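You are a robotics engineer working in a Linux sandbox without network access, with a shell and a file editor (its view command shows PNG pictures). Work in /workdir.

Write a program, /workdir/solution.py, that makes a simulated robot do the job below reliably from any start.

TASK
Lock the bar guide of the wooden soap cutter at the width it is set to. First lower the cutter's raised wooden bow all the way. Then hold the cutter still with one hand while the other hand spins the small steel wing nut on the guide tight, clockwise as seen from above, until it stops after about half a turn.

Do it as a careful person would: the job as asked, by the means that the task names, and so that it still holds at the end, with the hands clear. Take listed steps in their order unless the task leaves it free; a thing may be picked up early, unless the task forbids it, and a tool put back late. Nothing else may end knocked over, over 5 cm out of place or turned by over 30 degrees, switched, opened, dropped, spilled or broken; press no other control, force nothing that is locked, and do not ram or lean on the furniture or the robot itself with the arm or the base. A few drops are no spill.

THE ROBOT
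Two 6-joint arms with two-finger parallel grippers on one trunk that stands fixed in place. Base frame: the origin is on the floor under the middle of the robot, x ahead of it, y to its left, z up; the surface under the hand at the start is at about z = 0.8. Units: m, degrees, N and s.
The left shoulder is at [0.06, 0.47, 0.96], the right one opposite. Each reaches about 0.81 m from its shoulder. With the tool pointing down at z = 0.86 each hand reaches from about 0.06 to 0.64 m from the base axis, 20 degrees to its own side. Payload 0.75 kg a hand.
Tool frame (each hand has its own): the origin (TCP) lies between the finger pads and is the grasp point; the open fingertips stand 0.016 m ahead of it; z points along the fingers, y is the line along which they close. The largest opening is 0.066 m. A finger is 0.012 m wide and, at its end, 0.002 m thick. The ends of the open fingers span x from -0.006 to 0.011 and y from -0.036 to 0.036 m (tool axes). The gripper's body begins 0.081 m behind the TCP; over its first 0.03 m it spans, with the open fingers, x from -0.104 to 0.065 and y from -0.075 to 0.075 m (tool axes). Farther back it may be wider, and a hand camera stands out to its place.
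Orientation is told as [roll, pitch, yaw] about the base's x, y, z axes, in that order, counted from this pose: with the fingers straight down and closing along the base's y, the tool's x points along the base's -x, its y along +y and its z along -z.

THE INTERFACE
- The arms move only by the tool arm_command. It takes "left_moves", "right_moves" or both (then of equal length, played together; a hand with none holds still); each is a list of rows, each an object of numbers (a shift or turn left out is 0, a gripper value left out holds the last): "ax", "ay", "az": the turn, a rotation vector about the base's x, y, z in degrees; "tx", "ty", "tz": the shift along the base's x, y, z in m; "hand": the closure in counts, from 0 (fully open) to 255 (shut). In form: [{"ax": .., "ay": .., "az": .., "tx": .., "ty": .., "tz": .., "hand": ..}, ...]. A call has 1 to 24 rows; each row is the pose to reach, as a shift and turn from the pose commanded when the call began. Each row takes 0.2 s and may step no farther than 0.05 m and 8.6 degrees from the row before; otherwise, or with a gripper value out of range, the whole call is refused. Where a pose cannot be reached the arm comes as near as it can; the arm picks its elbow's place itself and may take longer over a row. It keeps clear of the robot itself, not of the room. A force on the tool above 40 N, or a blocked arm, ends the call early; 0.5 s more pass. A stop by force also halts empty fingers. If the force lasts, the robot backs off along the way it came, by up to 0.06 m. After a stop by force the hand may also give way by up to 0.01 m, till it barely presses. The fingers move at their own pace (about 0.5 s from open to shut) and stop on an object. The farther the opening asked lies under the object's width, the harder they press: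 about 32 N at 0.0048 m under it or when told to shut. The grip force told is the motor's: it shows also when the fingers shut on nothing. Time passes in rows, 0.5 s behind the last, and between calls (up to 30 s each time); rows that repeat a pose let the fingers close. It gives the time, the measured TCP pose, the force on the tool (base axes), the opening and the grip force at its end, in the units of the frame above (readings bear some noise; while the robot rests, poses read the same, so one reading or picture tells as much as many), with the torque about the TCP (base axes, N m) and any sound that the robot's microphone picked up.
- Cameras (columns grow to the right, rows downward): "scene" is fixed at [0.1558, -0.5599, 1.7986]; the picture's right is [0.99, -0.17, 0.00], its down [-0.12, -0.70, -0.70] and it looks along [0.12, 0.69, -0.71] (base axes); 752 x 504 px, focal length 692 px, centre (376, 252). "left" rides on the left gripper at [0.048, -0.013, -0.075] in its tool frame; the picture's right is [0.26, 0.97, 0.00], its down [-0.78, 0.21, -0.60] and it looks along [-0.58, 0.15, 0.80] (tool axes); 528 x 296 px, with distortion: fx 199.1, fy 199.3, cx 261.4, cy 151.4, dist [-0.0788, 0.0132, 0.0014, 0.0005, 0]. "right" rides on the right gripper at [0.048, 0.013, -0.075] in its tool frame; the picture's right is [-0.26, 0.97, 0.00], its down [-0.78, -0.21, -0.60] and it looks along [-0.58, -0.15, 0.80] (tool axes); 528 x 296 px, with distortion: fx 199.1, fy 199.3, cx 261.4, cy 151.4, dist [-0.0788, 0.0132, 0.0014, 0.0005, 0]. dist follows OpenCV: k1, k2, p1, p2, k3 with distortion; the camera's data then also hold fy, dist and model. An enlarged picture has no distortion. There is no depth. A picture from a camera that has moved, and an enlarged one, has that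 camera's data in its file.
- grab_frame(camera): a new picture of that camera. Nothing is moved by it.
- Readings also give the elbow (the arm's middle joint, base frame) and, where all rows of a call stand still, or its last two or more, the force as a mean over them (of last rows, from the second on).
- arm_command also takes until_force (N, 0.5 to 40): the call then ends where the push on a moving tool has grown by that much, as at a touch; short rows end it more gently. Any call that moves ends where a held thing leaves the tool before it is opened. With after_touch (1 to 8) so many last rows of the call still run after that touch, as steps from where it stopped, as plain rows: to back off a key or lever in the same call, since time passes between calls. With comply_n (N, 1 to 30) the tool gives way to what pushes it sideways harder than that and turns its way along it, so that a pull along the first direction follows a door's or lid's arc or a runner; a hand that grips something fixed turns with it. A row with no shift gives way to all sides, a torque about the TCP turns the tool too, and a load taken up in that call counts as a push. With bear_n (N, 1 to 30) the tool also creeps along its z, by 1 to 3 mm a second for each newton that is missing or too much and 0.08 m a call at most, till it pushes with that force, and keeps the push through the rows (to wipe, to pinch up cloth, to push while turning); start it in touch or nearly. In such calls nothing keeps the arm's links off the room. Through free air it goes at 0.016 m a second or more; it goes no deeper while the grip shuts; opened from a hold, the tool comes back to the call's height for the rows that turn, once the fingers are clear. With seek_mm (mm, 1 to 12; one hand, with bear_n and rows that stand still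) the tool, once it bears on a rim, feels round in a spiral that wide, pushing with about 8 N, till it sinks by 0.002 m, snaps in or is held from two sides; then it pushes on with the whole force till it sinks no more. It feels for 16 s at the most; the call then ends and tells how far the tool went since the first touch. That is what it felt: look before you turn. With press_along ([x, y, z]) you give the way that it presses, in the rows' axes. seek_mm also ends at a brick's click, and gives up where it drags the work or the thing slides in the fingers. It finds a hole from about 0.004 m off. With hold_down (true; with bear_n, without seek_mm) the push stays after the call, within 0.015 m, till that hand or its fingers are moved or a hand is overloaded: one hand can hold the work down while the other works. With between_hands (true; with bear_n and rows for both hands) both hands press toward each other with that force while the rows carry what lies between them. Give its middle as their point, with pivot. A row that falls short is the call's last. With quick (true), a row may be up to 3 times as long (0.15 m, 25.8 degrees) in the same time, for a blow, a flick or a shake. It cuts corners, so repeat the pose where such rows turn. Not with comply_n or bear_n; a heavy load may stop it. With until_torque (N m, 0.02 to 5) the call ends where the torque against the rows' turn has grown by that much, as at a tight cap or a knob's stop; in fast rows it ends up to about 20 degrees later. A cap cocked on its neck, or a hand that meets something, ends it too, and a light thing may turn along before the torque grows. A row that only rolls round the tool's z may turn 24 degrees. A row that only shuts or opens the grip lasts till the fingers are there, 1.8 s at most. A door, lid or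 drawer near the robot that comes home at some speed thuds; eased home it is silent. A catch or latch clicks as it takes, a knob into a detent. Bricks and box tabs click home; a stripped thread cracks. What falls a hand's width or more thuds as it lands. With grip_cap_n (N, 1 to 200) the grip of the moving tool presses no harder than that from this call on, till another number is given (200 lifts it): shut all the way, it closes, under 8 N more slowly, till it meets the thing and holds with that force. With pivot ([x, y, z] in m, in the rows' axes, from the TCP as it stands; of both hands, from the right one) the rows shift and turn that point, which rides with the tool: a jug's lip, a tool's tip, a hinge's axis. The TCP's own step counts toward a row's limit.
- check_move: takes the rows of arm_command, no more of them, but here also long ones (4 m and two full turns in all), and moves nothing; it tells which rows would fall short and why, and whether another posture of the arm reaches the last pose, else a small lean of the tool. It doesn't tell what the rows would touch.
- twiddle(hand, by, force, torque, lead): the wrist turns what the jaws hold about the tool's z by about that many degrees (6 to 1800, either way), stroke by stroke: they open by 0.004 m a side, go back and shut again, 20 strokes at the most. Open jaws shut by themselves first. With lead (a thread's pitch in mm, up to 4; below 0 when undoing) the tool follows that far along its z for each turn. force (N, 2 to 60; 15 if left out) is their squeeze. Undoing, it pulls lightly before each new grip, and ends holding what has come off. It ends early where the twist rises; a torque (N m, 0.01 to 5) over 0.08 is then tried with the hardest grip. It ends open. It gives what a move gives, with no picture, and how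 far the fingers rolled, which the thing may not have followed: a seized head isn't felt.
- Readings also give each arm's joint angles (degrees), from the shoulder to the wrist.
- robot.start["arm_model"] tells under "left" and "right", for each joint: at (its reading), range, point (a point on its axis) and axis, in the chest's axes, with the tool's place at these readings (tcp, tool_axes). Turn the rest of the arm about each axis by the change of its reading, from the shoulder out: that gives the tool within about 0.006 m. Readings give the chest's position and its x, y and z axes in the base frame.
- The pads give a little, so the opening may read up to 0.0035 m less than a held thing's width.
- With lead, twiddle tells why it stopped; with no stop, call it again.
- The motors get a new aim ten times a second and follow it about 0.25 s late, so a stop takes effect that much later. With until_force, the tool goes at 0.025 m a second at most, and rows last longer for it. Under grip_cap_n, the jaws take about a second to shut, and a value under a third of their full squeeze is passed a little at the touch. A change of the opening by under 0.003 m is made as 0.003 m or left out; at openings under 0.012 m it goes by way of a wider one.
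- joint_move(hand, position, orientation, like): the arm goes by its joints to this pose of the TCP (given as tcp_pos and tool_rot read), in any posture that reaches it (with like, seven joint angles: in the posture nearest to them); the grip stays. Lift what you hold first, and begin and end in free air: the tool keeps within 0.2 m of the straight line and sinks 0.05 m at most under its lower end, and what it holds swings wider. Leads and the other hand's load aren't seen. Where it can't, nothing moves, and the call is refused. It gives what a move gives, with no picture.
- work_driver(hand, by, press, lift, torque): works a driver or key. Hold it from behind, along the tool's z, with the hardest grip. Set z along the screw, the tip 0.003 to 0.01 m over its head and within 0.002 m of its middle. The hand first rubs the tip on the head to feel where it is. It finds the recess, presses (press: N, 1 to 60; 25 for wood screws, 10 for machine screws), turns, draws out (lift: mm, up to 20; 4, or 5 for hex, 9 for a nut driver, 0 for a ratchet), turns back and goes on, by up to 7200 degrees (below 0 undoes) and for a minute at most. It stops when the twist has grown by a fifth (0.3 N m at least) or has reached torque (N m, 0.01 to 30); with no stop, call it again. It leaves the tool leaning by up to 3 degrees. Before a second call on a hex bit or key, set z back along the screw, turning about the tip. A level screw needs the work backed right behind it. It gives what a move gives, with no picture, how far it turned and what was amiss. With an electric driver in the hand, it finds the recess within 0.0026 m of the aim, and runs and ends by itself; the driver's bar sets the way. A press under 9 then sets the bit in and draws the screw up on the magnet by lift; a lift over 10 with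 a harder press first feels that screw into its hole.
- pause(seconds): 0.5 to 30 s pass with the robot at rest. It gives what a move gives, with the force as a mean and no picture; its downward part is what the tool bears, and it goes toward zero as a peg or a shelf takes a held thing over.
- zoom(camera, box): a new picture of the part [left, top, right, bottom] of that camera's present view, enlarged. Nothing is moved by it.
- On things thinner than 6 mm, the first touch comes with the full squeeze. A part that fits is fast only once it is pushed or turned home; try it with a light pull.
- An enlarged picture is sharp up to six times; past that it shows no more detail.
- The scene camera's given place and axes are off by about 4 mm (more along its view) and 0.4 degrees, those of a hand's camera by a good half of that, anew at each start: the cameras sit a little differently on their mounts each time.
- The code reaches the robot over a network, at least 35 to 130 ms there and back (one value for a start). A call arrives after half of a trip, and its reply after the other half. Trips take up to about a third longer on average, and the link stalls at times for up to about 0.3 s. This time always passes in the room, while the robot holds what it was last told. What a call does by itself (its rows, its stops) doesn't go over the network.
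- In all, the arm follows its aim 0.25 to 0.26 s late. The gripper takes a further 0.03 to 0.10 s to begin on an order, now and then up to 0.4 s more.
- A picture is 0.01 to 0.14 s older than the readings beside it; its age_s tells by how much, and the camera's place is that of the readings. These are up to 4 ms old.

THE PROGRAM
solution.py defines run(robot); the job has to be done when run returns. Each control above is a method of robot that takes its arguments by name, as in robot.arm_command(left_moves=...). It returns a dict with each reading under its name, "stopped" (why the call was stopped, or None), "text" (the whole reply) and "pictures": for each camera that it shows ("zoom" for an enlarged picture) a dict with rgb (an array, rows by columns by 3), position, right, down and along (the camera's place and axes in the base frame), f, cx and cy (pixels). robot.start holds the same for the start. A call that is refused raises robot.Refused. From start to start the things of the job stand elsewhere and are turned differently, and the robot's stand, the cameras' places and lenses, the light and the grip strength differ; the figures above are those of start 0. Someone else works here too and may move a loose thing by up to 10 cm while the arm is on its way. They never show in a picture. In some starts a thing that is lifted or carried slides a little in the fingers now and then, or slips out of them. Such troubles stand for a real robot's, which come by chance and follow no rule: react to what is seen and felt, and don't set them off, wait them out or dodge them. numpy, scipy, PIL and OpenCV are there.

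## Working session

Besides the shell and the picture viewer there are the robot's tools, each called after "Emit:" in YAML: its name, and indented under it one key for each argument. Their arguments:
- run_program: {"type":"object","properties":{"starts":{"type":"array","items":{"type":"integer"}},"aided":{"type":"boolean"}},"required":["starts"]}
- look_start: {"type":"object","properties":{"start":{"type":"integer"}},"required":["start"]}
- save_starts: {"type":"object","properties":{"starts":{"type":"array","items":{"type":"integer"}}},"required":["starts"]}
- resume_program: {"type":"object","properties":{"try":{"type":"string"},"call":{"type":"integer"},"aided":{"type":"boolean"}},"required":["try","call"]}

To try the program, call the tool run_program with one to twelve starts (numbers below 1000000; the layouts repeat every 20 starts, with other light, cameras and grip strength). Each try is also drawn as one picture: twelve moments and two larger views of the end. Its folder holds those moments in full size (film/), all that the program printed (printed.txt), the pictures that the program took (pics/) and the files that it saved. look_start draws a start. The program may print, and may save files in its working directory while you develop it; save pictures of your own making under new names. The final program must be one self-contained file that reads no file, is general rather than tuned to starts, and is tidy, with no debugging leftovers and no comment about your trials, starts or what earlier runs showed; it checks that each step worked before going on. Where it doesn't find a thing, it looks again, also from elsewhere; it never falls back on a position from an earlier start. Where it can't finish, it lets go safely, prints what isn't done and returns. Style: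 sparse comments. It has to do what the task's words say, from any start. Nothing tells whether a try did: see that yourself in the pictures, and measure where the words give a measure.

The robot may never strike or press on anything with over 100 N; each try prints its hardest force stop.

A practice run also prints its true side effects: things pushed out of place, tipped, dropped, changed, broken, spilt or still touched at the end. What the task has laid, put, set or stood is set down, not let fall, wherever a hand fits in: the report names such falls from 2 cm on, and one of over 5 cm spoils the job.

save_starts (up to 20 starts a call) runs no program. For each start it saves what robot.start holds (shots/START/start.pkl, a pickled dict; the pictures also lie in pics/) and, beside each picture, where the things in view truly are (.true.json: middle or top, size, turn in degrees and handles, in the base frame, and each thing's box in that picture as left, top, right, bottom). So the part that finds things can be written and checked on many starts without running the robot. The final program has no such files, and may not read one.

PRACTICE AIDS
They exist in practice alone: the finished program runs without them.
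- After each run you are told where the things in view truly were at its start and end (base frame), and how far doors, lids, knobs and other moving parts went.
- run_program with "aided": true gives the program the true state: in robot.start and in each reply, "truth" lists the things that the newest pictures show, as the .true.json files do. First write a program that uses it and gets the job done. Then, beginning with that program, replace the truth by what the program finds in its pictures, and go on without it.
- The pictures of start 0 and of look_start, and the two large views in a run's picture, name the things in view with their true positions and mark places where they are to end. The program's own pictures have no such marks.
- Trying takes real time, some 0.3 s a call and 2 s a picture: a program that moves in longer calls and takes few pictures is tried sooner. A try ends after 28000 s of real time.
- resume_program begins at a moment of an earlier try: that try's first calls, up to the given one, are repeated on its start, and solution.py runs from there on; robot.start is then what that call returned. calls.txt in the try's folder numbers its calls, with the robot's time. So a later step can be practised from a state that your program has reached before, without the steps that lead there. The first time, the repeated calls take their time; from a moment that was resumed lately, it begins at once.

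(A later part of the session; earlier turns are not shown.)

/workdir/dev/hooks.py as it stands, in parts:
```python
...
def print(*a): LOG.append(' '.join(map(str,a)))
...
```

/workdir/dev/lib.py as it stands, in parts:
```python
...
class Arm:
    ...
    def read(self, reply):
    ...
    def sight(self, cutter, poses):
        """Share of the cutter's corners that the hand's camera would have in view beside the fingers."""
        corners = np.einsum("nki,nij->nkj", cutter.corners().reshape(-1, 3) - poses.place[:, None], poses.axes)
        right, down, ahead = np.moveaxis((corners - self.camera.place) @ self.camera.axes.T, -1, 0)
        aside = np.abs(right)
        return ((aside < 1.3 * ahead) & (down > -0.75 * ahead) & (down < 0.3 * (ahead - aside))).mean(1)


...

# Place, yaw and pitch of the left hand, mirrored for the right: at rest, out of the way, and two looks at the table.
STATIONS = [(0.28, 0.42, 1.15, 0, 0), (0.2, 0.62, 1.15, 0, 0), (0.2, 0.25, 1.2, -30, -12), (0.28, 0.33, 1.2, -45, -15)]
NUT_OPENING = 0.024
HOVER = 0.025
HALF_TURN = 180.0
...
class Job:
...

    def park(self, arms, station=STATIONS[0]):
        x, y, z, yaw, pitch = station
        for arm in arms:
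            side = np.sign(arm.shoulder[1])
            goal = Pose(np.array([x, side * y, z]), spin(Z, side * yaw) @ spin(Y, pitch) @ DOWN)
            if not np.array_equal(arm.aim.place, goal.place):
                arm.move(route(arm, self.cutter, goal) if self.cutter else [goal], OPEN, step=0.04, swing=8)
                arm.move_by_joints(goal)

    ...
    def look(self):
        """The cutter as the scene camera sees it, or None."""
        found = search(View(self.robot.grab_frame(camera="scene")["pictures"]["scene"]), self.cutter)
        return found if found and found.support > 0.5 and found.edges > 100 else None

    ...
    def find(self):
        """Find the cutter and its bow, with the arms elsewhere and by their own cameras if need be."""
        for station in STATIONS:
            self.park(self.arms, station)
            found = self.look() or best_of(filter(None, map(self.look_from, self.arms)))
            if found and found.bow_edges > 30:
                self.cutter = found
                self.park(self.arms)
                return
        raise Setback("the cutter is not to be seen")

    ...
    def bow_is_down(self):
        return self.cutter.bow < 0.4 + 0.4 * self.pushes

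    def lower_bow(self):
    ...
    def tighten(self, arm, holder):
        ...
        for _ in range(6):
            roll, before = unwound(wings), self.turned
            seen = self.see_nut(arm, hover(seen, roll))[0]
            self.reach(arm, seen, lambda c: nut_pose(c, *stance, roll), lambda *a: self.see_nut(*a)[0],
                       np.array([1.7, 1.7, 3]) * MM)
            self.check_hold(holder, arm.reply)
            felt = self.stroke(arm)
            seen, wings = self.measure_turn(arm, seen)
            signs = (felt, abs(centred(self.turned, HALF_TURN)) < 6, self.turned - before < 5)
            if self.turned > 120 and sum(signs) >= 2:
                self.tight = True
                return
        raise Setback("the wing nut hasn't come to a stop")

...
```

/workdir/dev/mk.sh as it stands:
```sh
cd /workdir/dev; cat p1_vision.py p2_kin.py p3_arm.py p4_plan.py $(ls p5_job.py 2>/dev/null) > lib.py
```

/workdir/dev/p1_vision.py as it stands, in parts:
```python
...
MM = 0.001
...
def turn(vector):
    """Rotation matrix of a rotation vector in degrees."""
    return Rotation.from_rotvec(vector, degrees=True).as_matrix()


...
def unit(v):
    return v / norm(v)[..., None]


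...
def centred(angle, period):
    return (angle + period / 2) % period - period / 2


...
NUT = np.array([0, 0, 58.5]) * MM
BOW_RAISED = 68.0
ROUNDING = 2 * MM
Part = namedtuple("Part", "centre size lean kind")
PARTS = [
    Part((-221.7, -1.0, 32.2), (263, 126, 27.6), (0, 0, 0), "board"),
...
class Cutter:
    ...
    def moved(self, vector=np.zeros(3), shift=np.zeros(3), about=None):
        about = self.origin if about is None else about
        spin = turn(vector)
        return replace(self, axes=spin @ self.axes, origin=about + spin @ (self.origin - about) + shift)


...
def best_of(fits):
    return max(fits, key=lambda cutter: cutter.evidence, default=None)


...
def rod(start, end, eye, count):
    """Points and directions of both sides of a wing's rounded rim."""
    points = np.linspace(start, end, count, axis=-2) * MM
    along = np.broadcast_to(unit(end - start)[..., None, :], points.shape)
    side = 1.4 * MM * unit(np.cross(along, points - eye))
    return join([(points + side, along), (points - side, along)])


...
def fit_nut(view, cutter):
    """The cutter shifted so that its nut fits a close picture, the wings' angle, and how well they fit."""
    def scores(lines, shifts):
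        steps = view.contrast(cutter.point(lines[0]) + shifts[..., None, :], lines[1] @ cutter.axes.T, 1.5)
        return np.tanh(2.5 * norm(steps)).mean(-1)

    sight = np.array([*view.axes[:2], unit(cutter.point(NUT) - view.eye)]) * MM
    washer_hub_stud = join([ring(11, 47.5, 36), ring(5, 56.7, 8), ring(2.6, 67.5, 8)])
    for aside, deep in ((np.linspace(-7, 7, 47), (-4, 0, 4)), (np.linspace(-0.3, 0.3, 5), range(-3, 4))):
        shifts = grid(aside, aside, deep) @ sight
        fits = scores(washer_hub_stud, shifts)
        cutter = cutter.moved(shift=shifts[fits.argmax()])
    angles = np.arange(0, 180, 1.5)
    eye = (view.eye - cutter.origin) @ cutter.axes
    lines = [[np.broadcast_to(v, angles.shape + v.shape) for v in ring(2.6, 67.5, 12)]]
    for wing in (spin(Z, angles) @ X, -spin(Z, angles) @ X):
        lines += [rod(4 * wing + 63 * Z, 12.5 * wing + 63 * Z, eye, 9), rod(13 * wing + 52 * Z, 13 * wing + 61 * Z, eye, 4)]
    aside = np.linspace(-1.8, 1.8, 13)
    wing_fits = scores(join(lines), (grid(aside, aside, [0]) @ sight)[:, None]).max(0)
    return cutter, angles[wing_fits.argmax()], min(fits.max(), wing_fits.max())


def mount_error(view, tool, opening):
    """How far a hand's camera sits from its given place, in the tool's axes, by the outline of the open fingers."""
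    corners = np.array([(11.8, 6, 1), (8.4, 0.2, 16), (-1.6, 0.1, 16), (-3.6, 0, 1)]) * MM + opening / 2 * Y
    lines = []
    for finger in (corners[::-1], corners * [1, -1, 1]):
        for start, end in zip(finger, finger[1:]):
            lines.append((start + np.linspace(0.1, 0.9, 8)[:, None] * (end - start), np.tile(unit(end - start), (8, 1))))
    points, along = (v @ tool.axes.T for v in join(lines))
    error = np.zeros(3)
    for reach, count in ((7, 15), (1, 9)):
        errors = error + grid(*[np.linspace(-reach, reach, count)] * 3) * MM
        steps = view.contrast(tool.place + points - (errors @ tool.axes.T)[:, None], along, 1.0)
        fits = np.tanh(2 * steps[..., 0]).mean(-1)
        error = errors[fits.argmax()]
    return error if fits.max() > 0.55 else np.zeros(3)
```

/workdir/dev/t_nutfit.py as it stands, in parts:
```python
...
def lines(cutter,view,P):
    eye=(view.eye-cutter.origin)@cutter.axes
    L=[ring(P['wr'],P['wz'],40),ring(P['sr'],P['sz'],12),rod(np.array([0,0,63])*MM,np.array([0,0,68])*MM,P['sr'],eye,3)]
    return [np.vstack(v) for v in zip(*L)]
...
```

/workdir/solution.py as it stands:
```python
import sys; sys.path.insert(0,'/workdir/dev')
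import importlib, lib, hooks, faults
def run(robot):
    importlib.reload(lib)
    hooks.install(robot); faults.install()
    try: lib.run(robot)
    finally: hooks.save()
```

Emit:
run_program:
  starts: [27,29,25,31,34]
  aided: true

```text
start 27: the program ran to its end; ended at 234 s after 152 calls; force stops 0; side effects: none; picture: runs/018_start27/film.png
truly, at the start (base frame, m): cutter bow middle [0.502, 0.064, 0.948], turned to 68.0 degrees (shut 0.0, open 68.0); wooden soap cutter middle [0.366, 0.127, 0.858], turned -86.0 degrees; wing nut middle [0.386, -0.03, 0.854], turned to 180.0 degrees (shut 0.0, open 360.0)
truly, at the end (base frame, m): cutter bow middle [0.374, 0.056, 0.919], turned to -0.0 degrees (shut 0.0, open 68.0); wooden soap cutter middle [0.364, 0.128, 0.858], turned -86.0 degrees; wing nut middle [0.384, -0.029, 0.854], turned to 0.0 degrees (shut 0.0, open 360.0)
truly, parts that move: cutter bow turns from 0 (shut) to 68 (open) degrees: 68 at the start, -0 to 68 on the way, -0 at the end; wing nut turns from 0 (shut) to 360 (open) degrees: 180 at the start, -0 to 180 on the way, 0 at the end
FAULT noscene
The bow is down and the wing nut is tight.

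start 29: the program ran to its end; ended at 189 s after 134 calls; force stops 0; side effects: none; picture: runs/018_start29/film.png
truly, at the start (base frame, m): cutter bow middle [0.27, 0.0, 0.948], turned to 68.0 degrees (shut 0.0, open 68.0); wooden soap cutter middle [0.395, -0.082, 0.858], turned 86.0 degrees; wing nut middle [0.399, 0.077, 0.854], turned to 180.0 degrees (shut 0.0, open 360.0)
truly, at the end (base frame, m): cutter bow middle [0.396, -0.008, 0.919], turned to -0.0 degrees (shut 0.0, open 68.0); wooden soap cutter middle [0.395, -0.082, 0.858], turned 86.0 degrees; wing nut middle [0.399, 0.077, 0.854], turned to 0.0 degrees (shut 0.0, open 360.0)
truly, parts that move: cutter bow turns from 0 (shut) to 68 (open) degrees: 68 at the start, 0 to 68 on the way, -0 at the end; wing nut turns from 0 (shut) to 360 (open) degrees: 180 at the start, -0 to 180 on the way, 0 at the end
FAULT short
The bow is down and the wing nut is tight.

start 25: the program ran to its end; ended at 205 s after 139 calls; force stops 0; side effects: none; picture: runs/018_start25/film.png
truly, at the start (base frame, m): cutter bow middle [0.449, -0.083, 0.948], turned to 68.0 degrees (shut 0.0, open 68.0); wooden soap cutter middle [0.341, 0.021, 0.858], turned -105.0 degrees; wing nut middle [0.309, -0.134, 0.854], turned to 180.0 degrees (shut 0.0, open 360.0)
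truly, at the end (base frame, m): cutter bow middle [0.327, -0.05, 0.919], turned to -0.0 degrees (shut 0.0, open 68.0); wooden soap cutter middle [0.341, 0.022, 0.858], turned -105.0 degrees; wing nut middle [0.309, -0.134, 0.854], turned to 0.0 degrees (shut 0.0, open 360.0); steel measuring tablespoon middle [0.543, 0.539, 0.804], turned -82.0 degrees; silicone loaf mould middle [0.548, -0.563, 0.835], turned -89.0 degrees
truly, parts that move: cutter bow turns from 0 (shut) to 68 (open) degrees: 68 at the start, -0 to 68 on the way, -0 at the end; wing nut turns from 0 (shut) to 360 (open) degrees: 180 at the start, -0 to 180 on the way, 0 at the end; mixing disc turns from 0 (shut) to 360 (open) degrees: 0 at the start, 0 to 0 on the way, 0 at the end
FAULT nut
Setback: injected stop
The bow is down and the wing nut is tight.

start 31: the program ran to its end; ended at 195 s after 139 calls; force stops 0; side effects: none; picture: runs/018_start31/film.png
truly, at the start (base frame, m): cutter bow middle [0.277, 0.092, 0.948], turned to 68.0 degrees (shut 0.0, open 68.0); wooden soap cutter middle [0.397, 0.002, 0.858], turned 82.0 degrees; wing nut middle [0.409, 0.16, 0.854], turned to 180.0 degrees (shut 0.0, open 360.0); silicone loaf mould middle [0.598, -0.513, 0.835], turned -89.0 degrees
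truly, at the end (base frame, m): cutter bow middle [0.402, 0.075, 0.919], turned to -0.0 degrees (shut 0.0, open 68.0); wooden soap cutter middle [0.396, 0.002, 0.858], turned 82.0 degrees; wing nut middle [0.409, 0.161, 0.854], turned to 0.0 degrees (shut 0.0, open 360.0)
truly, parts that move: cutter bow turns from 0 (shut) to 68 (open) degrees: 68 at the start, -0 to 68 on the way, -0 at the end; wing nut turns from 0 (shut) to 360 (open) degrees: 180 at the start, -0 to 180 on the way, 0 at the end; mixing disc turns from 0 (shut) to 360 (open) degrees: 0 at the start, 0 to 0 on the way, 0 at the end
FAULT moved
Setback: the cutter has been moved
Setback: the cutter has been moved
The bow is down and the wing nut is tight.

start 34: the program ran to its end; ended at 378 s after 239 calls; force stops 0; side effects: none; picture: runs/018_start34/film.png
truly, at the start (base frame, m): cutter bow middle [0.479, 0.117, 0.948], turned to 68.0 degrees (shut 0.0, open 68.0); wooden soap cutter middle [0.354, 0.2, 0.858], turned -94.0 degrees; wing nut middle [0.35, 0.041, 0.854], turned to 180.0 degrees (shut 0.0, open 360.0); silicone loaf mould middle [0.548, -0.563, 0.835], turned -89.0 degrees
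truly, at the end (base frame, m): cutter bow middle [0.352, 0.127, 0.919], turned to -0.0 degrees (shut 0.0, open 68.0); wooden soap cutter middle [0.352, 0.201, 0.858], turned -93.0 degrees; wing nut middle [0.351, 0.042, 0.854], turned to 0.0 degrees (shut 0.0, open 360.0); steel measuring tablespoon middle [0.542, 0.539, 0.804], turned -82.0 degrees; silicone loaf mould middle [0.548, -0.563, 0.835], turned -89.0 degrees
truly, parts that move: cutter bow turns from 0 (shut) to 68 (open) degrees: 68 at the start, -0 to 68 on the way, -0 at the end; wing nut turns from 0 (shut) to 360 (open) degrees: 180 at the start, -0 to 180 on the way, 0 at the end; blend button slides from 0 (shut) to 2 (open) mm: -0 at the start, -0 to -0 on the way, -0 at the end; alcohol spray bottle trigger turns from 0 (shut) to 20 (open) degrees: -0 at the start, -0 to -0 on the way, -0 at the end
FAULT noscene
Setback: the right hand doesn't see the cutter where it was
The bow is down and the wing nut is tight.
```

```bash
cd /workdir/dev; grep -v "press_home\|lower_bow t\|lower_bow o\|reach/\|reached" ../runs/018_start34/log.txt | cut -c1-170 | head -90; echo; grep -v "lower_bow o" ../runs/018_start29/log.txt | cut -c1-170 | head -48
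```

```text
FAULT noscene
mount left [-2.5  2.8  2.8]
mount right [0.2 0.2 1.5]
L park/withdraw t 2.0 p [ 282.4  418.9 1150.9] tr [ 2.4 -1.1  0.9] f [11.1 -3.2  7.6] w 66.0 q3 94 q7 -13 | bow 68.0 nut 180.0 c [0.354, 0.2] -94.0  
R park/withdraw t 3.9 p [ 282.6 -418.9 1148.6] tr [ 2.6  1.1 -1.4] f [10.7  3.  10.6] w 66.0 q3 95 q7 13 | bow 68.0 nut 180.0 c [0.354, 0.2] -94.0  
  [0] look_from o [378.9  71.9 781.2] rot [ -0.2  -0.  -91.1] bow 69.3 s 0.55 n 117 nb 3
  [1] look_from o [380.4  74.  775.3] rot [  1.9   2.9 -90.2] bow 68.8 s 0.84 n 178 nb 7
  [2] look_from o [367.1 356.7 799.7] rot [-0. -0. 84.] bow 0.0 s 1.00 n 32 nb 0
  [3] look_from o [367.1 356.9 799.3] rot [ 0.1  0.1 84. ] bow 0.0 s 1.00 n 32 nb 0
L park/find t 12.7 p [ 197.   616.9 1145.6] tr [-3.  -3.1 -4.4] f [-6.1 -5.8 -8. ] w 66.0 q3 99 q7 47 | bow 68.0 nut 180.0 c [0.354, 0.2] -94.0  
R park/find t 15.5 p [ 198.6 -617.7 1143.2] tr [-1.4  2.3 -6.8] f [ -5.1   7.1 -10.5] w 66.0 q3 100 q7 -47 | bow 68.0 nut 180.0 c [0.354, 0.2] -94.0  
  [4] look_from o [367.   93.4 798.8] rot [  0.   -0.  -90.3] bow 9.7 s 0.54 n 49 nb 1
  [5] look_from o [374.9  66.2 769.8] rot [ -1.5   3.9 -89.8] bow 9.6 s 0.85 n 82 nb 0
L park/find t 21.6 p [ 198.   253.3 1197.3] tr [-2.   3.3 -2.7] f [ -3.7   8.3 -10. ] w 66.0 q3 84 q7 -30 | bow 68.0 nut 180.0 c [0.354, 0.2] -94.0  
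R park/find t 25.2 p [ 198.1 -252.7 1196. ] tr [-1.9 -2.7 -4. ] f [ -3.4  -8.3 -11.7] w 66.0 q3 84 q7 30 | bow 68.0 nut 180.0 c [0.354, 0.2] -94.0  
  [7] look_from o [383.8  66.3 801.3] rot [  1.5   0.6 -89.5] bow 67.1 s 0.87 n 345 nb 126
  [8] look_from o [385.2  66.6 800.4] rot [  2.5  -0.1 -89.4] bow 68.0 s 0.87 n 344 nb 131
  [9] look_from o [342.5  17.6 786. ] rot [ -0.4  -0.1 -95.1] bow 65.4 s 0.54 n 101 nb 50
  [10] look_from o [348.2  30.2 770.7] rot [ -0.8   0.5 -94.5] bow 67.6 s 0.82 n 155 nb 77
L park/find t 34.9 p [ 284.8  417.9 1145.4] tr [ 4.8 -2.1 -4.6] f [11.6 -3.8  7.6] w 66.0 q3 95 q7 -13 | bow 68.0 nut 180.0 c [0.354, 0.2] -94.0  
R park/find t 38.8 p [ 284.4 -417.7 1146.1] tr [ 4.4  2.3 -3.9] f [10.6  4.1  9.6] w 66.0 q3 95 q7 13 | bow 68.0 nut 180.0 c [0.354, 0.2] -94.0  
plan push left -0.06 67.0 [  0. -50. 150.] [  0. -40. 150.]
plan push left -0.035 64.3 [ -10.  -60. -150.] [ -10.  -60. -150.]
  [11] see o [334.   47.9 792.7] rot [ -0.2   5.7 -93.4] bow 67.8 s 0.77 n 251 nb 107
L park/withdraw t 80.0 p [ 285.5  417.9 1141.3] tr [ 5.5 -2.1 -8.7] f [ 2.3 -1.4 -6.2] w 65.5 q3 96 q7 -13 | bow -0.0 nut 180.0 c [0.353, 0.2] -95.0  
  [24] look_from o [374.4  72.9 783.8] rot [  0.4  -0.1 -92.4] bow 3.1 s 0.71 n 163 nb 51
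  [25] look_from o [378.1  73.9 776.7] rot [  1.5   2.  -91. ] bow 2.3 s 0.77 n 180 nb 50
  [26] look_from o [367.9 355.6 799.7] rot [-0.1  0.1 83.7] bow 0.0 s 0.93 n 28 nb 0
  [27] look_from o [367.9 356.1 797.4] rot [-0.2  0.5 83.7] bow 0.0 s 1.00 n 30 nb 0
plan push left -0.06 68.2 [ 0.  0. 60.] [ 0.  0. 60.]
plan push left -0.035 65.5 [   0.  -10. -180.] [   0.  -10. -180.]
plan push right -0.06 65.4 [  60.   30. -120.] [  50.   30. -120.]
plan push right -0.035 55.5 [-10.  70. 150.] [-20.  60. 150.]
  [28] see o [366.5  54.9 794.7] rot [  3.8   0.7 -90.8] bow 1.8 s 0.86 n 181 nb 22
L park/withdraw t 113.7 p [ 285.   419.5 1144.5] tr [ 5.  -0.5 -5.5] f [12.1 -3.1  7. ] w 65.5 q3 95 q7 -13 | bow -0.0 nut 180.0 c [0.353, 0.2] -95.0  
  [33] look_from o [374.9  72.8 783.9] rot [  0.2   0.  -92.3] bow 3.4 s 0.69 n 162 nb 49
  [34] look_from o [380.5  74.2 775.5] rot [  2.7   2.1 -90.5] bow 1.8 s 0.82 n 195 nb 60
  [35] look_from o [367.  356.  799.7] rot [-0.1  0.1 83.9] bow 0.0 s 1.00 n 30 nb 0
  [36] look_from o [365.1 354.3 799.9] rot [ 0.1  0.6 84.1] bow 0.0 s 1.00 n 30 nb 0
plan push left -0.06 68.2 [  0.   0. -30.] [  0.   0. -30.]
plan push left -0.035 65.5 [10.  0. 60.] [10.  0. 60.]
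plan push right -0.06 64.4 [  60.   30. -150.] [  40.   30. -150.]
plan push right -0.035 58.7 [-10.  70. 150.] [-20.  60. 150.]
  [37] see o [365.9  53.9 795.1] rot [  3.9   0.8 -90.7] bow 0.1 s 0.89 n 221 nb 128
L park/withdraw t 150.8 p [ 286.2  417.2 1145.6] tr [ 6.2 -2.8 -4.4] f [11.2 -3.5  6.6] w 66.0 q3 95 q7 -13 | bow -0.0 nut 180.0 c [0.353, 0.2] -95.0  
  [42] look_from o [374.8  72.6 783.7] rot [  0.5   0.1 -92.3] bow 3.0 s 0.72 n 187 nb 53
  [43] look_from o [380.   73.9 776.7] rot [  2.5   1.7 -90.6] bow 1.9 s 0.81 n 191 nb 57
  [44] look_from o [368.3 356.  799.7] rot [-0.1  0.  83.6] bow 0.0 s 0.93 n 28 nb 0
  [45] look_from o [363.9 354.6 799.8] rot [ 0.4  0.9 84.3] bow 0.0 s 1.00 n 30 nb 0
plan push left -0.06 68.2 [   0.    0. -180.] [   0.    0. -180.]
plan push left -0.035 65.5 [ 10.   0. -30.] [ 10.   0. -30.]
plan push right -0.06 64.9 [  60.   30. -150.] [  40.   30. -150.]
plan push right -0.035 58.3 [-10.  70. 150.] [-20.  60. 150.]
  [46] see o [364.7  55.2 795. ] rot [  2.9   1.3 -90.5] bow -0.2 s 0.63 n 133 nb 67
L park/withdraw t 183.6 p [ 286.   417.7 1144.6] tr [ 6.  -2.3 -5.4] f [10.3 -3.6  6.6] w 65.5 q3 95 q7 -13 | bow -0.0 nut 180.0 c [0.353, 0.2] -95.0  
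  [51] look_from o [375.6  72.5 783.3] rot [  0.4   0.  -92.2] bow 3.2 s 0.71 n 168 nb 51
  [52] look_from o [381.3  73.9 777. ] rot [  2.7   1.4 -90.5] bow 2.0 s 0.83 n 196 nb 59
  [53] look_from o [335.7  41.9 799.8] rot [ -0.1   0.  -96. ] bow 0.0 s 0.97 n 29 nb 0
  [54] look_from o [333.8  38.7 803.1] rot [ -1.    0.9 -95.4] bow 0.0 s 1.00 n 30 nb 0
plan push left -0.06 68.2 [ 0.  0. 90.] [ 0.  0. 90.]
plan push left -0.035 65.5 [  10.    0. -180.] [  10.    0. -180.]
plan push right -0.06 64.9 [  60.   30. -150.] [  40.   30. -150.]
plan push right -0.035 58.3 [-10.  70. 150.] [-20.  60. 150.]
  [55] see o [366.2  55.1 794.9] rot [  3.5   1.1 -90.6] bow 2.0 s 0.86 n 180 nb 13
L park/withdraw t 215.9 p [ 283.8  418.7 1144.2] tr [ 3.8 -1.3 -5.8] f [11.  -3.9  7.3] w 66.0 q3 96 q7 -13 | bow -0.0 nut 180.0 c [0.353, 0.2] -95.0  
  [60] look_from o [375.3  72.7 784. ] rot [  0.3   0.1 -92.2] bow 3.0 s 0.73 n 169 nb 53
  [61] look_from o [378.8  74.1 777.2] rot [  1.6   2.2 -90.8] bow 2.1 s 0.78 n 183 nb 53
  [62] look_from o [335.8  41.7 799.8] rot [ -0.1   0.  -95.9] bow 0.0 s 0.93 n 28 nb 0
  [63] look_from o [336.   42.8 798.8] rot [ -0.4   0.1 -95.9] bow 0.0 s 1.00 n 30 nb 0
plan hold (np.float64(30.200000000000003), array([ -0.1,   0. , -10. ,   0. ]))
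L approach/hold t 225.6 p [ 398.   389.6 1034.9] tr [-0.8 -0.4  1.1] f [0.9 0.  5.5] w 66.0 q3 98 q7 53 | bow -0.0 nut 180.0 c [0.353, 0.2] -95.0  
L approach/hold t 227.0 p [440.5 384.1 963. ] tr [-0.8 -0.5 -0.1] f [ 0.7 -0.2  5.3] w 66.0 q3 100 q7 86 | bow -0.0 nut 180.0 c [0.353, 0.2] -95.0  
  [64] see o [360.4  50.2 778.3] rot [  2.5   3.7 -92.1] bow 0.3 s 0.86 n 299 nb 94
  [65] see o [360.6  49.7 779.5] rot [  2.8   3.2 -92.2] bow 0.6 s 0.89 n 251 nb 92
  [66] see o [359.2  47.5 780.9] rot [  2.6   2.9 -92.5] bow 0.5 s 0.86 n 205 nb 53
L hold/lock_guide t 236.3 p [426.7 360.1 902.8] tr [ 0.1  1.7 -0.7] f [-6.6  2.8  1.3] w 15.8 q3 108 q7 82 | bow -0.0 nut 180.0 c [0.352, 0.2] -94.0  
plan nut (np.float64(6.972256505540095), array([12., 18.]))
R approach/tighten t 240.6 p [ 415.7 -136.1 1023. ] tr [-1.2 -2.  -6.7] f [-13.6 -12.8  -6. ] w 24.5 q3 76 q7 -76 | bow -0.0 nut 180.0 c [0.352, 0.2] -94.0  
R approach/tighten t 242.8 p [365.6  28.9 915.7] tr [ -2.1  -5.4 -10. ] f [-11.4 -19.5  -1.8] w 24.5 q3 67 q7 -121 | bow -0.0 nut 180.0 c [0.352, 0.2] -94.0  
  [67] see o [350.7  22.  795.3] rot [ -7.6  -7.2 -88.3] bow 4.7 s 0.37 n 80 nb 24
Setback: the right hand doesn't see the cutter where it was
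R withdraw t 245.7 p [365.8  29.9 915.8] tr [-1.9 -4.4 -9.9] f [-10.  -16.2  -1.1] w 24.5 q3 66 q7 -121 | bow -0.0 nut 180.0 c [0.352, 0.2] -94.0  
R withdraw t 247.3 p [367.   32.8 968.5] tr [ -0.7  -1.5 -27.2] f [-5.8 -9.  -7.7] w 24.5 q3 56 q7 -122 | bow -0.0 nut 180.0 c [0.352, 0.2] -94.0  
R park/withdraw t 252.7 p [ 285.4 -417.3 1146.4] tr [ 5.4  2.7 -3.6] f [11.1  3.2  8. ] w 66.0 q3 95 q7 13 | bow -0.0 nut 180.0 c [0.352, 0.2] -94.0  
L withdraw t 255.1 p [426.4 360.3 902.3] tr [-0.2  1.9 -1.2] f [2.5 0.4 5.3] w 65.5 q3 107 q7 82 | bow -0.0 nut 180.0 c [0.352, 0.2] -94.0  
L withdraw t 256.7 p [425.4 359.3 956.5] tr [ -1.2   0.9 -17. ] f [ 1.7  0.3 -8.2] w 65.5 q3 100 q7 80 | bow -0.0 nut 180.0 c [0.352, 0.2] -94.0  
L park/withdraw t 259.7 p [ 283.7  418.6 1141.3] tr [ 3.7 -1.4 -8.7] f [ 2.3 -1.3 -6.9] w 65.5 q3 96 q7 -13 | bow -0.0 nut 180.0 c [0.352, 0.2] -94.0  
  [68] look_from o [375.5  72.5 783.7] rot [  0.4  -0.1 -91.7] bow 3.1 s 0.69 n 161 nb 52
  [69] look_from o [379.3  73.7 776.2] rot [  1.4   2.2 -90.3] bow 2.3 s 0.75 n 177 nb 49
  [70] look_from o [364.1 356.7 799.8] rot [-0.   0.  84.5] bow 0.0 s 1.00 n 30 nb 0

FAULT short
mount left [-2.3  2.3  3.8]
mount right [5.2 0.5 0. ]
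L park/withdraw t 2.2 p [ 282.6  419.4 1152.7] tr [ 2.6 -0.6  2.7] f [10.4 -2.3  6.8] w 65.9 q3 94 q7 -13 | bow 68.0 nut 180.0 c [0.395, -0.082] 86.0  
R park/withdraw t 5.2 p [ 284.1 -419.  1153. ] tr [4.1 1.  3. ] f [11.6  2.8  9.2] w 65.9 q3 94 q7 13 | bow 68.0 nut 180.0 c [0.395, -0.082] 86.0  
  [0] look o [406.2  81.5 800.9] rot [-0.1  0.  85.9] bow 68.5 s 0.91 n 397 nb 162
plan push left -0.06 67.2 [ -30.   20. -120.] [ -30.   20. -120.]
plan push left -0.035 64.7 [-30.  20. -30.] [-30.  20. -30.]
plan push right -0.06 67.2 [-30. -20. -60.] [-30. -20. -60.]
plan push right -0.035 64.9 [ -20.  -20. -150.] [ -20.  -20. -150.]
L approach/lower_bow t 13.3 p [ 306.4  174.7 1082.7] tr [-1.2  1.8 -1.3] f [ 1.4 -0.1  5.5] w 0.0 q3 96 q7 -39 | bow 68.0 nut 180.0 c [0.395, -0.082] 86.0  
  [1] look o [406.3  81.6 801.3] rot [-0.   0.  85.9] bow 68.4 s 0.90 n 364 nb 128
L approach/lower_bow t 17.2 p [ 197.6   35.6 1047.8] tr [ 1.5  2.6 -3.8] f [-1.1  4.5  2.5] w 0.0 q3 97 q7 -53 | bow 68.0 nut 180.0 c [0.395, -0.082] 86.0  
  [2] look o [406.3  81.6 801.3] rot [-0.   0.  85.9] bow 68.5 s 0.91 n 396 nb 165
  [3] see o [391.   71.9 796.8] rot [ 0.4  2.5 86.5] bow 68.9 s 0.79 n 272 nb 39
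L lower_bow t 22.2 p [ 213.4    5.1 1002.9] tr [-1.6  3.7 -7.1] f [-3.1 14.1 -1.6] w 0.0 q3 96 q7 -55 | bow 68.0 nut 180.0 c [0.395, -0.082] 86.0  
L lower_bow t 23.4 p [ 216.3    2.7 1004.9] tr [-1.5  2.6 -8.9] f [-2.1  7.9 -0.8] w 0.0 q3 96 q7 -55 | bow 68.0 nut 180.0 c [0.395, -0.082] 86.0  
L lower_bow t 25.1 p [ 236.4    1.7 1020. ] tr [-2.1  2.2 -6.8] f [-3.  15.2 -3.8] w 0.0 q3 93 q7 -50 | bow 68.0 nut 180.0 c [0.395, -0.082] 86.0  
L lower_bow t 26.6 p [ 254.    -2.1 1028.4] tr [-7.  -0.8 -5. ] f [-6.2 12.5 -2.6] w 0.0 q3 90 q7 -46 | bow 64.8 nut 180.0 c [0.395, -0.082] 86.0  
L lower_bow t 28.3 p [ 284.8   -0.7 1033.1] tr [-5.4 -0.8 -5.2] f [-7.3 13.2 -2.9] w 0.0 q3 87 q7 -41 | bow 54.1 nut 180.0 c [0.396, -0.082] 86.0  
L lower_bow t 29.9 p [ 308.9   -1.7 1034.5] tr [-4.6 -0.3 -6.6] f [-7.1 10.2 -1.6] w 0.0 q3 83 q7 -37 | bow 46.7 nut 180.0 c [0.396, -0.082] 86.0  
L lower_bow t 31.5 p [ 333.4   -2.3 1033.8] tr [-5.1  1.2 -8.2] f [-8.1 13.7 -3.8] w 0.0 q3 80 q7 -33 | bow 39.1 nut 180.0 c [0.396, -0.082] 86.0  
L lower_bow t 33.2 p [ 360.8   -5.9 1032. ] tr [-4.2  1.1 -7.7] f [-8.9 14.2 -2.8] w 0.0 q3 76 q7 -29 | bow 31.8 nut 180.0 c [0.396, -0.082] 86.0  
L lower_bow t 34.9 p [ 384.8   -7.7 1023.9] tr [-4.4  0.8 -7.6] f [-10.   14.2  -2.3] w 0.0 q3 73 q7 -25 | bow 24.0 nut 180.0 c [0.396, -0.082] 86.0  
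L lower_bow t 36.5 p [ 409.1   -8.1 1011.7] tr [-4.6  1.6 -8.7] f [-9.9 14.6 -2.2] w 0.0 q3 71 q7 -23 | bow 16.0 nut 180.0 c [0.396, -0.082] 86.0  
L lower_bow t 38.1 p [ 422.9   -9.6 1004.7] tr [-4.3  1.7 -9.1] f [-10.4  14.3  -2.1] w 0.0 q3 69 q7 -21 | bow 12.0 nut 180.0 c [0.396, -0.082] 86.0  
L lower_bow t 39.4 p [ 424.3  -10.7 1005.4] tr [-2.9  1.  -9.5] f [-11.2  16.3  -5.5] w 0.0 q3 68 q7 -21 | bow 12.0 nut 180.0 c [0.396, -0.082] 86.0  
L withdraw/lower_bow t 41.0 p [ 424.5  -10.8 1005.6] tr [-2.7  0.9 -9.3] f [-10.4  15.7  -3.5] w 0.0 q3 68 q7 -21 | bow 12.0 nut 180.0 c [0.396, -0.082] 86.0  
L withdraw/lower_bow t 42.6 p [ 426.1  -11.3 1074.7] tr [ -1.1   0.4 -10.2] f [-13.4  19.3  -8.5] w 0.0 q3 54 q7 -19 | bow 12.0 nut 180.0 c [0.396, -0.082] 86.0  
L park/withdraw t 47.0 p [ 285.6  417.9 1145.2] tr [ 5.6 -2.1 -4.8] f [ 9.1 -2.7  6.3] w 65.9 q3 95 q7 -13 | bow 12.0 nut 180.0 c [0.396, -0.082] 86.0  
  [16] look o [406.7  82.  802.3] rot [ 0.1 -0.1 85.8] bow 12.2 s 0.84 n 343 nb 121
plan push left -0.06 67.2 [-20.  30.  90.] [-20.  30.  90.]
plan push left -0.035 64.7 [-10.  40.  30.] [-10.  40.  30.]
plan push right -0.06 67.2 [ -30.  -20. -150.] [ -30.  -20. -150.]
plan push right -0.035 64.9 [   0.  -40. -180.] [   0.  -40. -180.]
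L approach/lower_bow t 58.1 p [ 389.5  180.4 1088.7] tr [-1.6  3.1 -7. ] f [-8.9  7.4 -3.8] w 0.0 q3 86 q7 89 | bow 12.0 nut 180.0 c [0.396, -0.082] 86.0  
  [17] look o [406.7  81.7 801.7] rot [ 0.  -0.1 85.8] bow 12.2 s 0.80 n 320 nb 114
L approach/lower_bow t 62.2 p [ 369.6   35.  1053. ] tr [-0.5  3.6 -7.7] f [-9.6 12.5 -3.9] w 0.0 q3 81 q7 140 | bow 12.0 nut 180.0 c [0.396, -0.082] 86.0  
  [18] look o [406.6  81.8 801.6] rot [-0.  -0.  85.8] bow 12.8 s 0.81 n 262 nb 55
  [19] see o [392.9  69.8 803.4] rot [ 0.   1.8 86.7] bow 12.0 s 0.84 n 222 nb 24
L lower_bow t 67.2 p [ 376.   -7. 1013.] tr [-2.2  3.8 -8.8] f [-9.4 13.7 -2.8] w 0.0 q3 78 q7 139 | bow 12.0 nut 180.0 c [0.396, -0.082] 86.0  
L lower_bow t 68.5 p [ 377.1   -9.6 1014.7] tr [-2.   1.5 -8.1] f [-9.5 13.3 -4.3] w 0.0 q3 77 q7 138 | bow 12.0 nut 180.0 c [0.396, -0.082] 86.0  
L lower_bow t 70.0 p [ 397.7   -8.5 1004.5] tr [-2.7  1.9 -8.4] f [-11.6  14.4  -4.2] w 0.0 q3 75 q7 141 | bow 12.0 nut 180.0 c [0.396, -0.082] 86.0  
L lower_bow t 71.8 p [421.2 -12.1 992.8] tr [-4.2  0.3 -8.7] f [-13.5  13.7  -4.1] w 0.0 q3 71 q7 144 | bow 9.2 nut 180.0 c [0.396, -0.082] 86.0  
L lower_bow t 73.4 p [444.3 -13.5 977.4] tr [-5.1 -1.3 -8.9] f [-14.2  13.4  -4. ] w 0.0 q3 66 q7 146 | bow 2.1 nut 180.0 c [0.396, -0.082] 86.0  
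L press_home/lower_bow t 74.9 p [446.  -13.8 976.8] tr [-3.4 -1.6 -4.5] f [-0.7 -1.4  5.4] w 0.0 q3 66 q7 146 | bow 1.8 nut 180.0 c [0.396, -0.082] 86.0  
L press_home/lower_bow t 75.9 p [447.4 -13.6 974.3] tr [-2.  -1.4 -2. ] f [ 2.4 -4.7  6.7] w 0.0 q3 67 q7 146 | bow 1.0 nut 180.0 c [0.396, -0.082] 86.0  
L press_home/lower_bow t 76.9 p [449.2 -14.  972.1] tr [-0.2 -1.8  0.8] f [ 5.3 -7.   7.9] w 0.0 q3 67 q7 146 | bow 0.0 nut 180.0 c [0.396, -0.082] 86.0  
```

```bash
cd /workdir/dev; python - <<'E'
def sub(path,old,new):
    s=open(path).read(); assert s.count(old)==1,(path,old,s.count(old)); open(path,'w').write(s.replace(old,new))
p='p5_job.py'
sub(p,'''# Place, yaw and pitch of the left hand, mirrored for the right: at rest, out of the way, and two looks at the table.
STATIONS = [(0.28, 0.42, 1.15, 0, 0), (0.2, 0.62, 1.15, 0, 0), (0.2, 0.25, 1.2, -30, -12), (0.28, 0.33, 1.2, -45, -15)]
''','''# Stations: place, yaw and pitch of the left hand, mirrored for the right.
REST = (0.28, 0.42, 1.15, 0, 0)
ASIDE = (0.2, 0.62, 1.15, 0, 0)
SURVEYS = [(0.2, 0.25, 1.2, -30, -12), (0.28, 0.33, 1.2, -45, -15)]
''')
sub(p,'station=STATIONS[0]','station=REST')
sub(p,'''        for station in STATIONS:
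            self.park(self.arms, station)
            found = self.look() or best_of(filter(None, map(self.look_from, self.arms)))
''','''        for station in (REST, ASIDE, *SURVEYS):
            self.park(self.arms, station)
            found = best_of(filter(None, map(self.look_from, self.arms))) if station in SURVEYS else self.look()
''')
sub(p,'''        return self.cutter.bow < 0.4 + 0.4 * self.pushes
''','''        """The more often the bow has been pressed home, the likelier a small angle is an error of sight."""
        return self.cutter.bow < 0.6 + 0.5 * self.pushes
''')
sub(p,'''            signs = (felt, abs(centred(self.turned, HALF_TURN)) < 6, self.turned - before < 5)
            if self.turned > 120 and sum(signs) >= 2:
''','''            at_half_turn, stood_still = abs(centred(self.turned, HALF_TURN)) < 6, self.turned - before < 5
            if self.turned > 120 and sum((felt, at_half_turn, stood_still)) >= 2:
''')
p='p1_vision.py'
sub(p,'''        lines += [rod(4 * wing + 63 * Z, 12.5 * wing + 63 * Z, eye, 9), rod(13 * wing + 52 * Z, 13 * wing + 61 * Z, eye, 4)]
''','''        lines.append(rod(4 * wing + 63 * Z, 12.5 * wing + 63 * Z, eye, 9))
        lines.append(rod(13 * wing + 52 * Z, 13 * wing + 61 * Z, eye, 4))
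''')
sub(p,'''            lines.append((start + np.linspace(0.1, 0.9, 8)[:, None] * (end - start), np.tile(unit(end - start), (8, 1))))
''','''            edge = end - start
            lines.append((start + np.linspace(0.1, 0.9, 8)[:, None] * edge, np.tile(unit(edge), (8, 1))))
''')
sub(p,'''        spin = turn(vector)
        return replace(self, axes=spin @ self.axes, origin=about + spin @ (self.origin - about) + shift)
''','''        rotation = turn(vector)
        return replace(self, axes=rotation @ self.axes, origin=about + rotation @ (self.origin - about) + shift)
''')
sub(p,'''BOW_RAISED = 68.0
ROUNDING = 2 * MM
Part''','''BOW_RAISED = 68.0
ROUNDING = 2 * MM
# Boxes, in mm and degrees: bed, fence, guide, two feet, two hinge blocks, and the lowered bow's post, beam and arm.
Part''')
E
sh mk.sh; awk 'length>120{print FILENAME": "FNR}' lib.py; python -m pyflakes lib.py 2>&1 | head; python - <<'E'
import ast,re
s=open('/workdir/dev/lib.py').read(); t=ast.parse(s)
names=set()
for n in ast.walk(t):
    if isinstance(n,(ast.FunctionDef,ast.ClassDef)): names.add(n.name)
    if isinstance(n,ast.Name) and isinstance(n.ctx,ast.Store): names.add(n.id)
    if isinstance(n,ast.Attribute) and isinstance(n.ctx,ast.Store): names.add(n.attr)
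    if isinstance(n,ast.arg): names.add(n.arg)
print([n for n in names if len(re.findall(r'\b'+n+r'\b',s))<2])
E
grep -n "truth\|open(\|pickle\|json\|import " lib.py; cp lib.py ../solution.py; wc ../solution.py
```

```text
python3.13: No module named pyflakes
['run']
2:from collections import namedtuple
3:from dataclasses import dataclass, replace
4:from itertools import product
6:import cv2
7:import numpy as np
8:from scipy.ndimage import gaussian_filter1d, map_coordinates
9:from scipy.spatial.transform import Rotation
  922  5225 42869 ../solution.py
```

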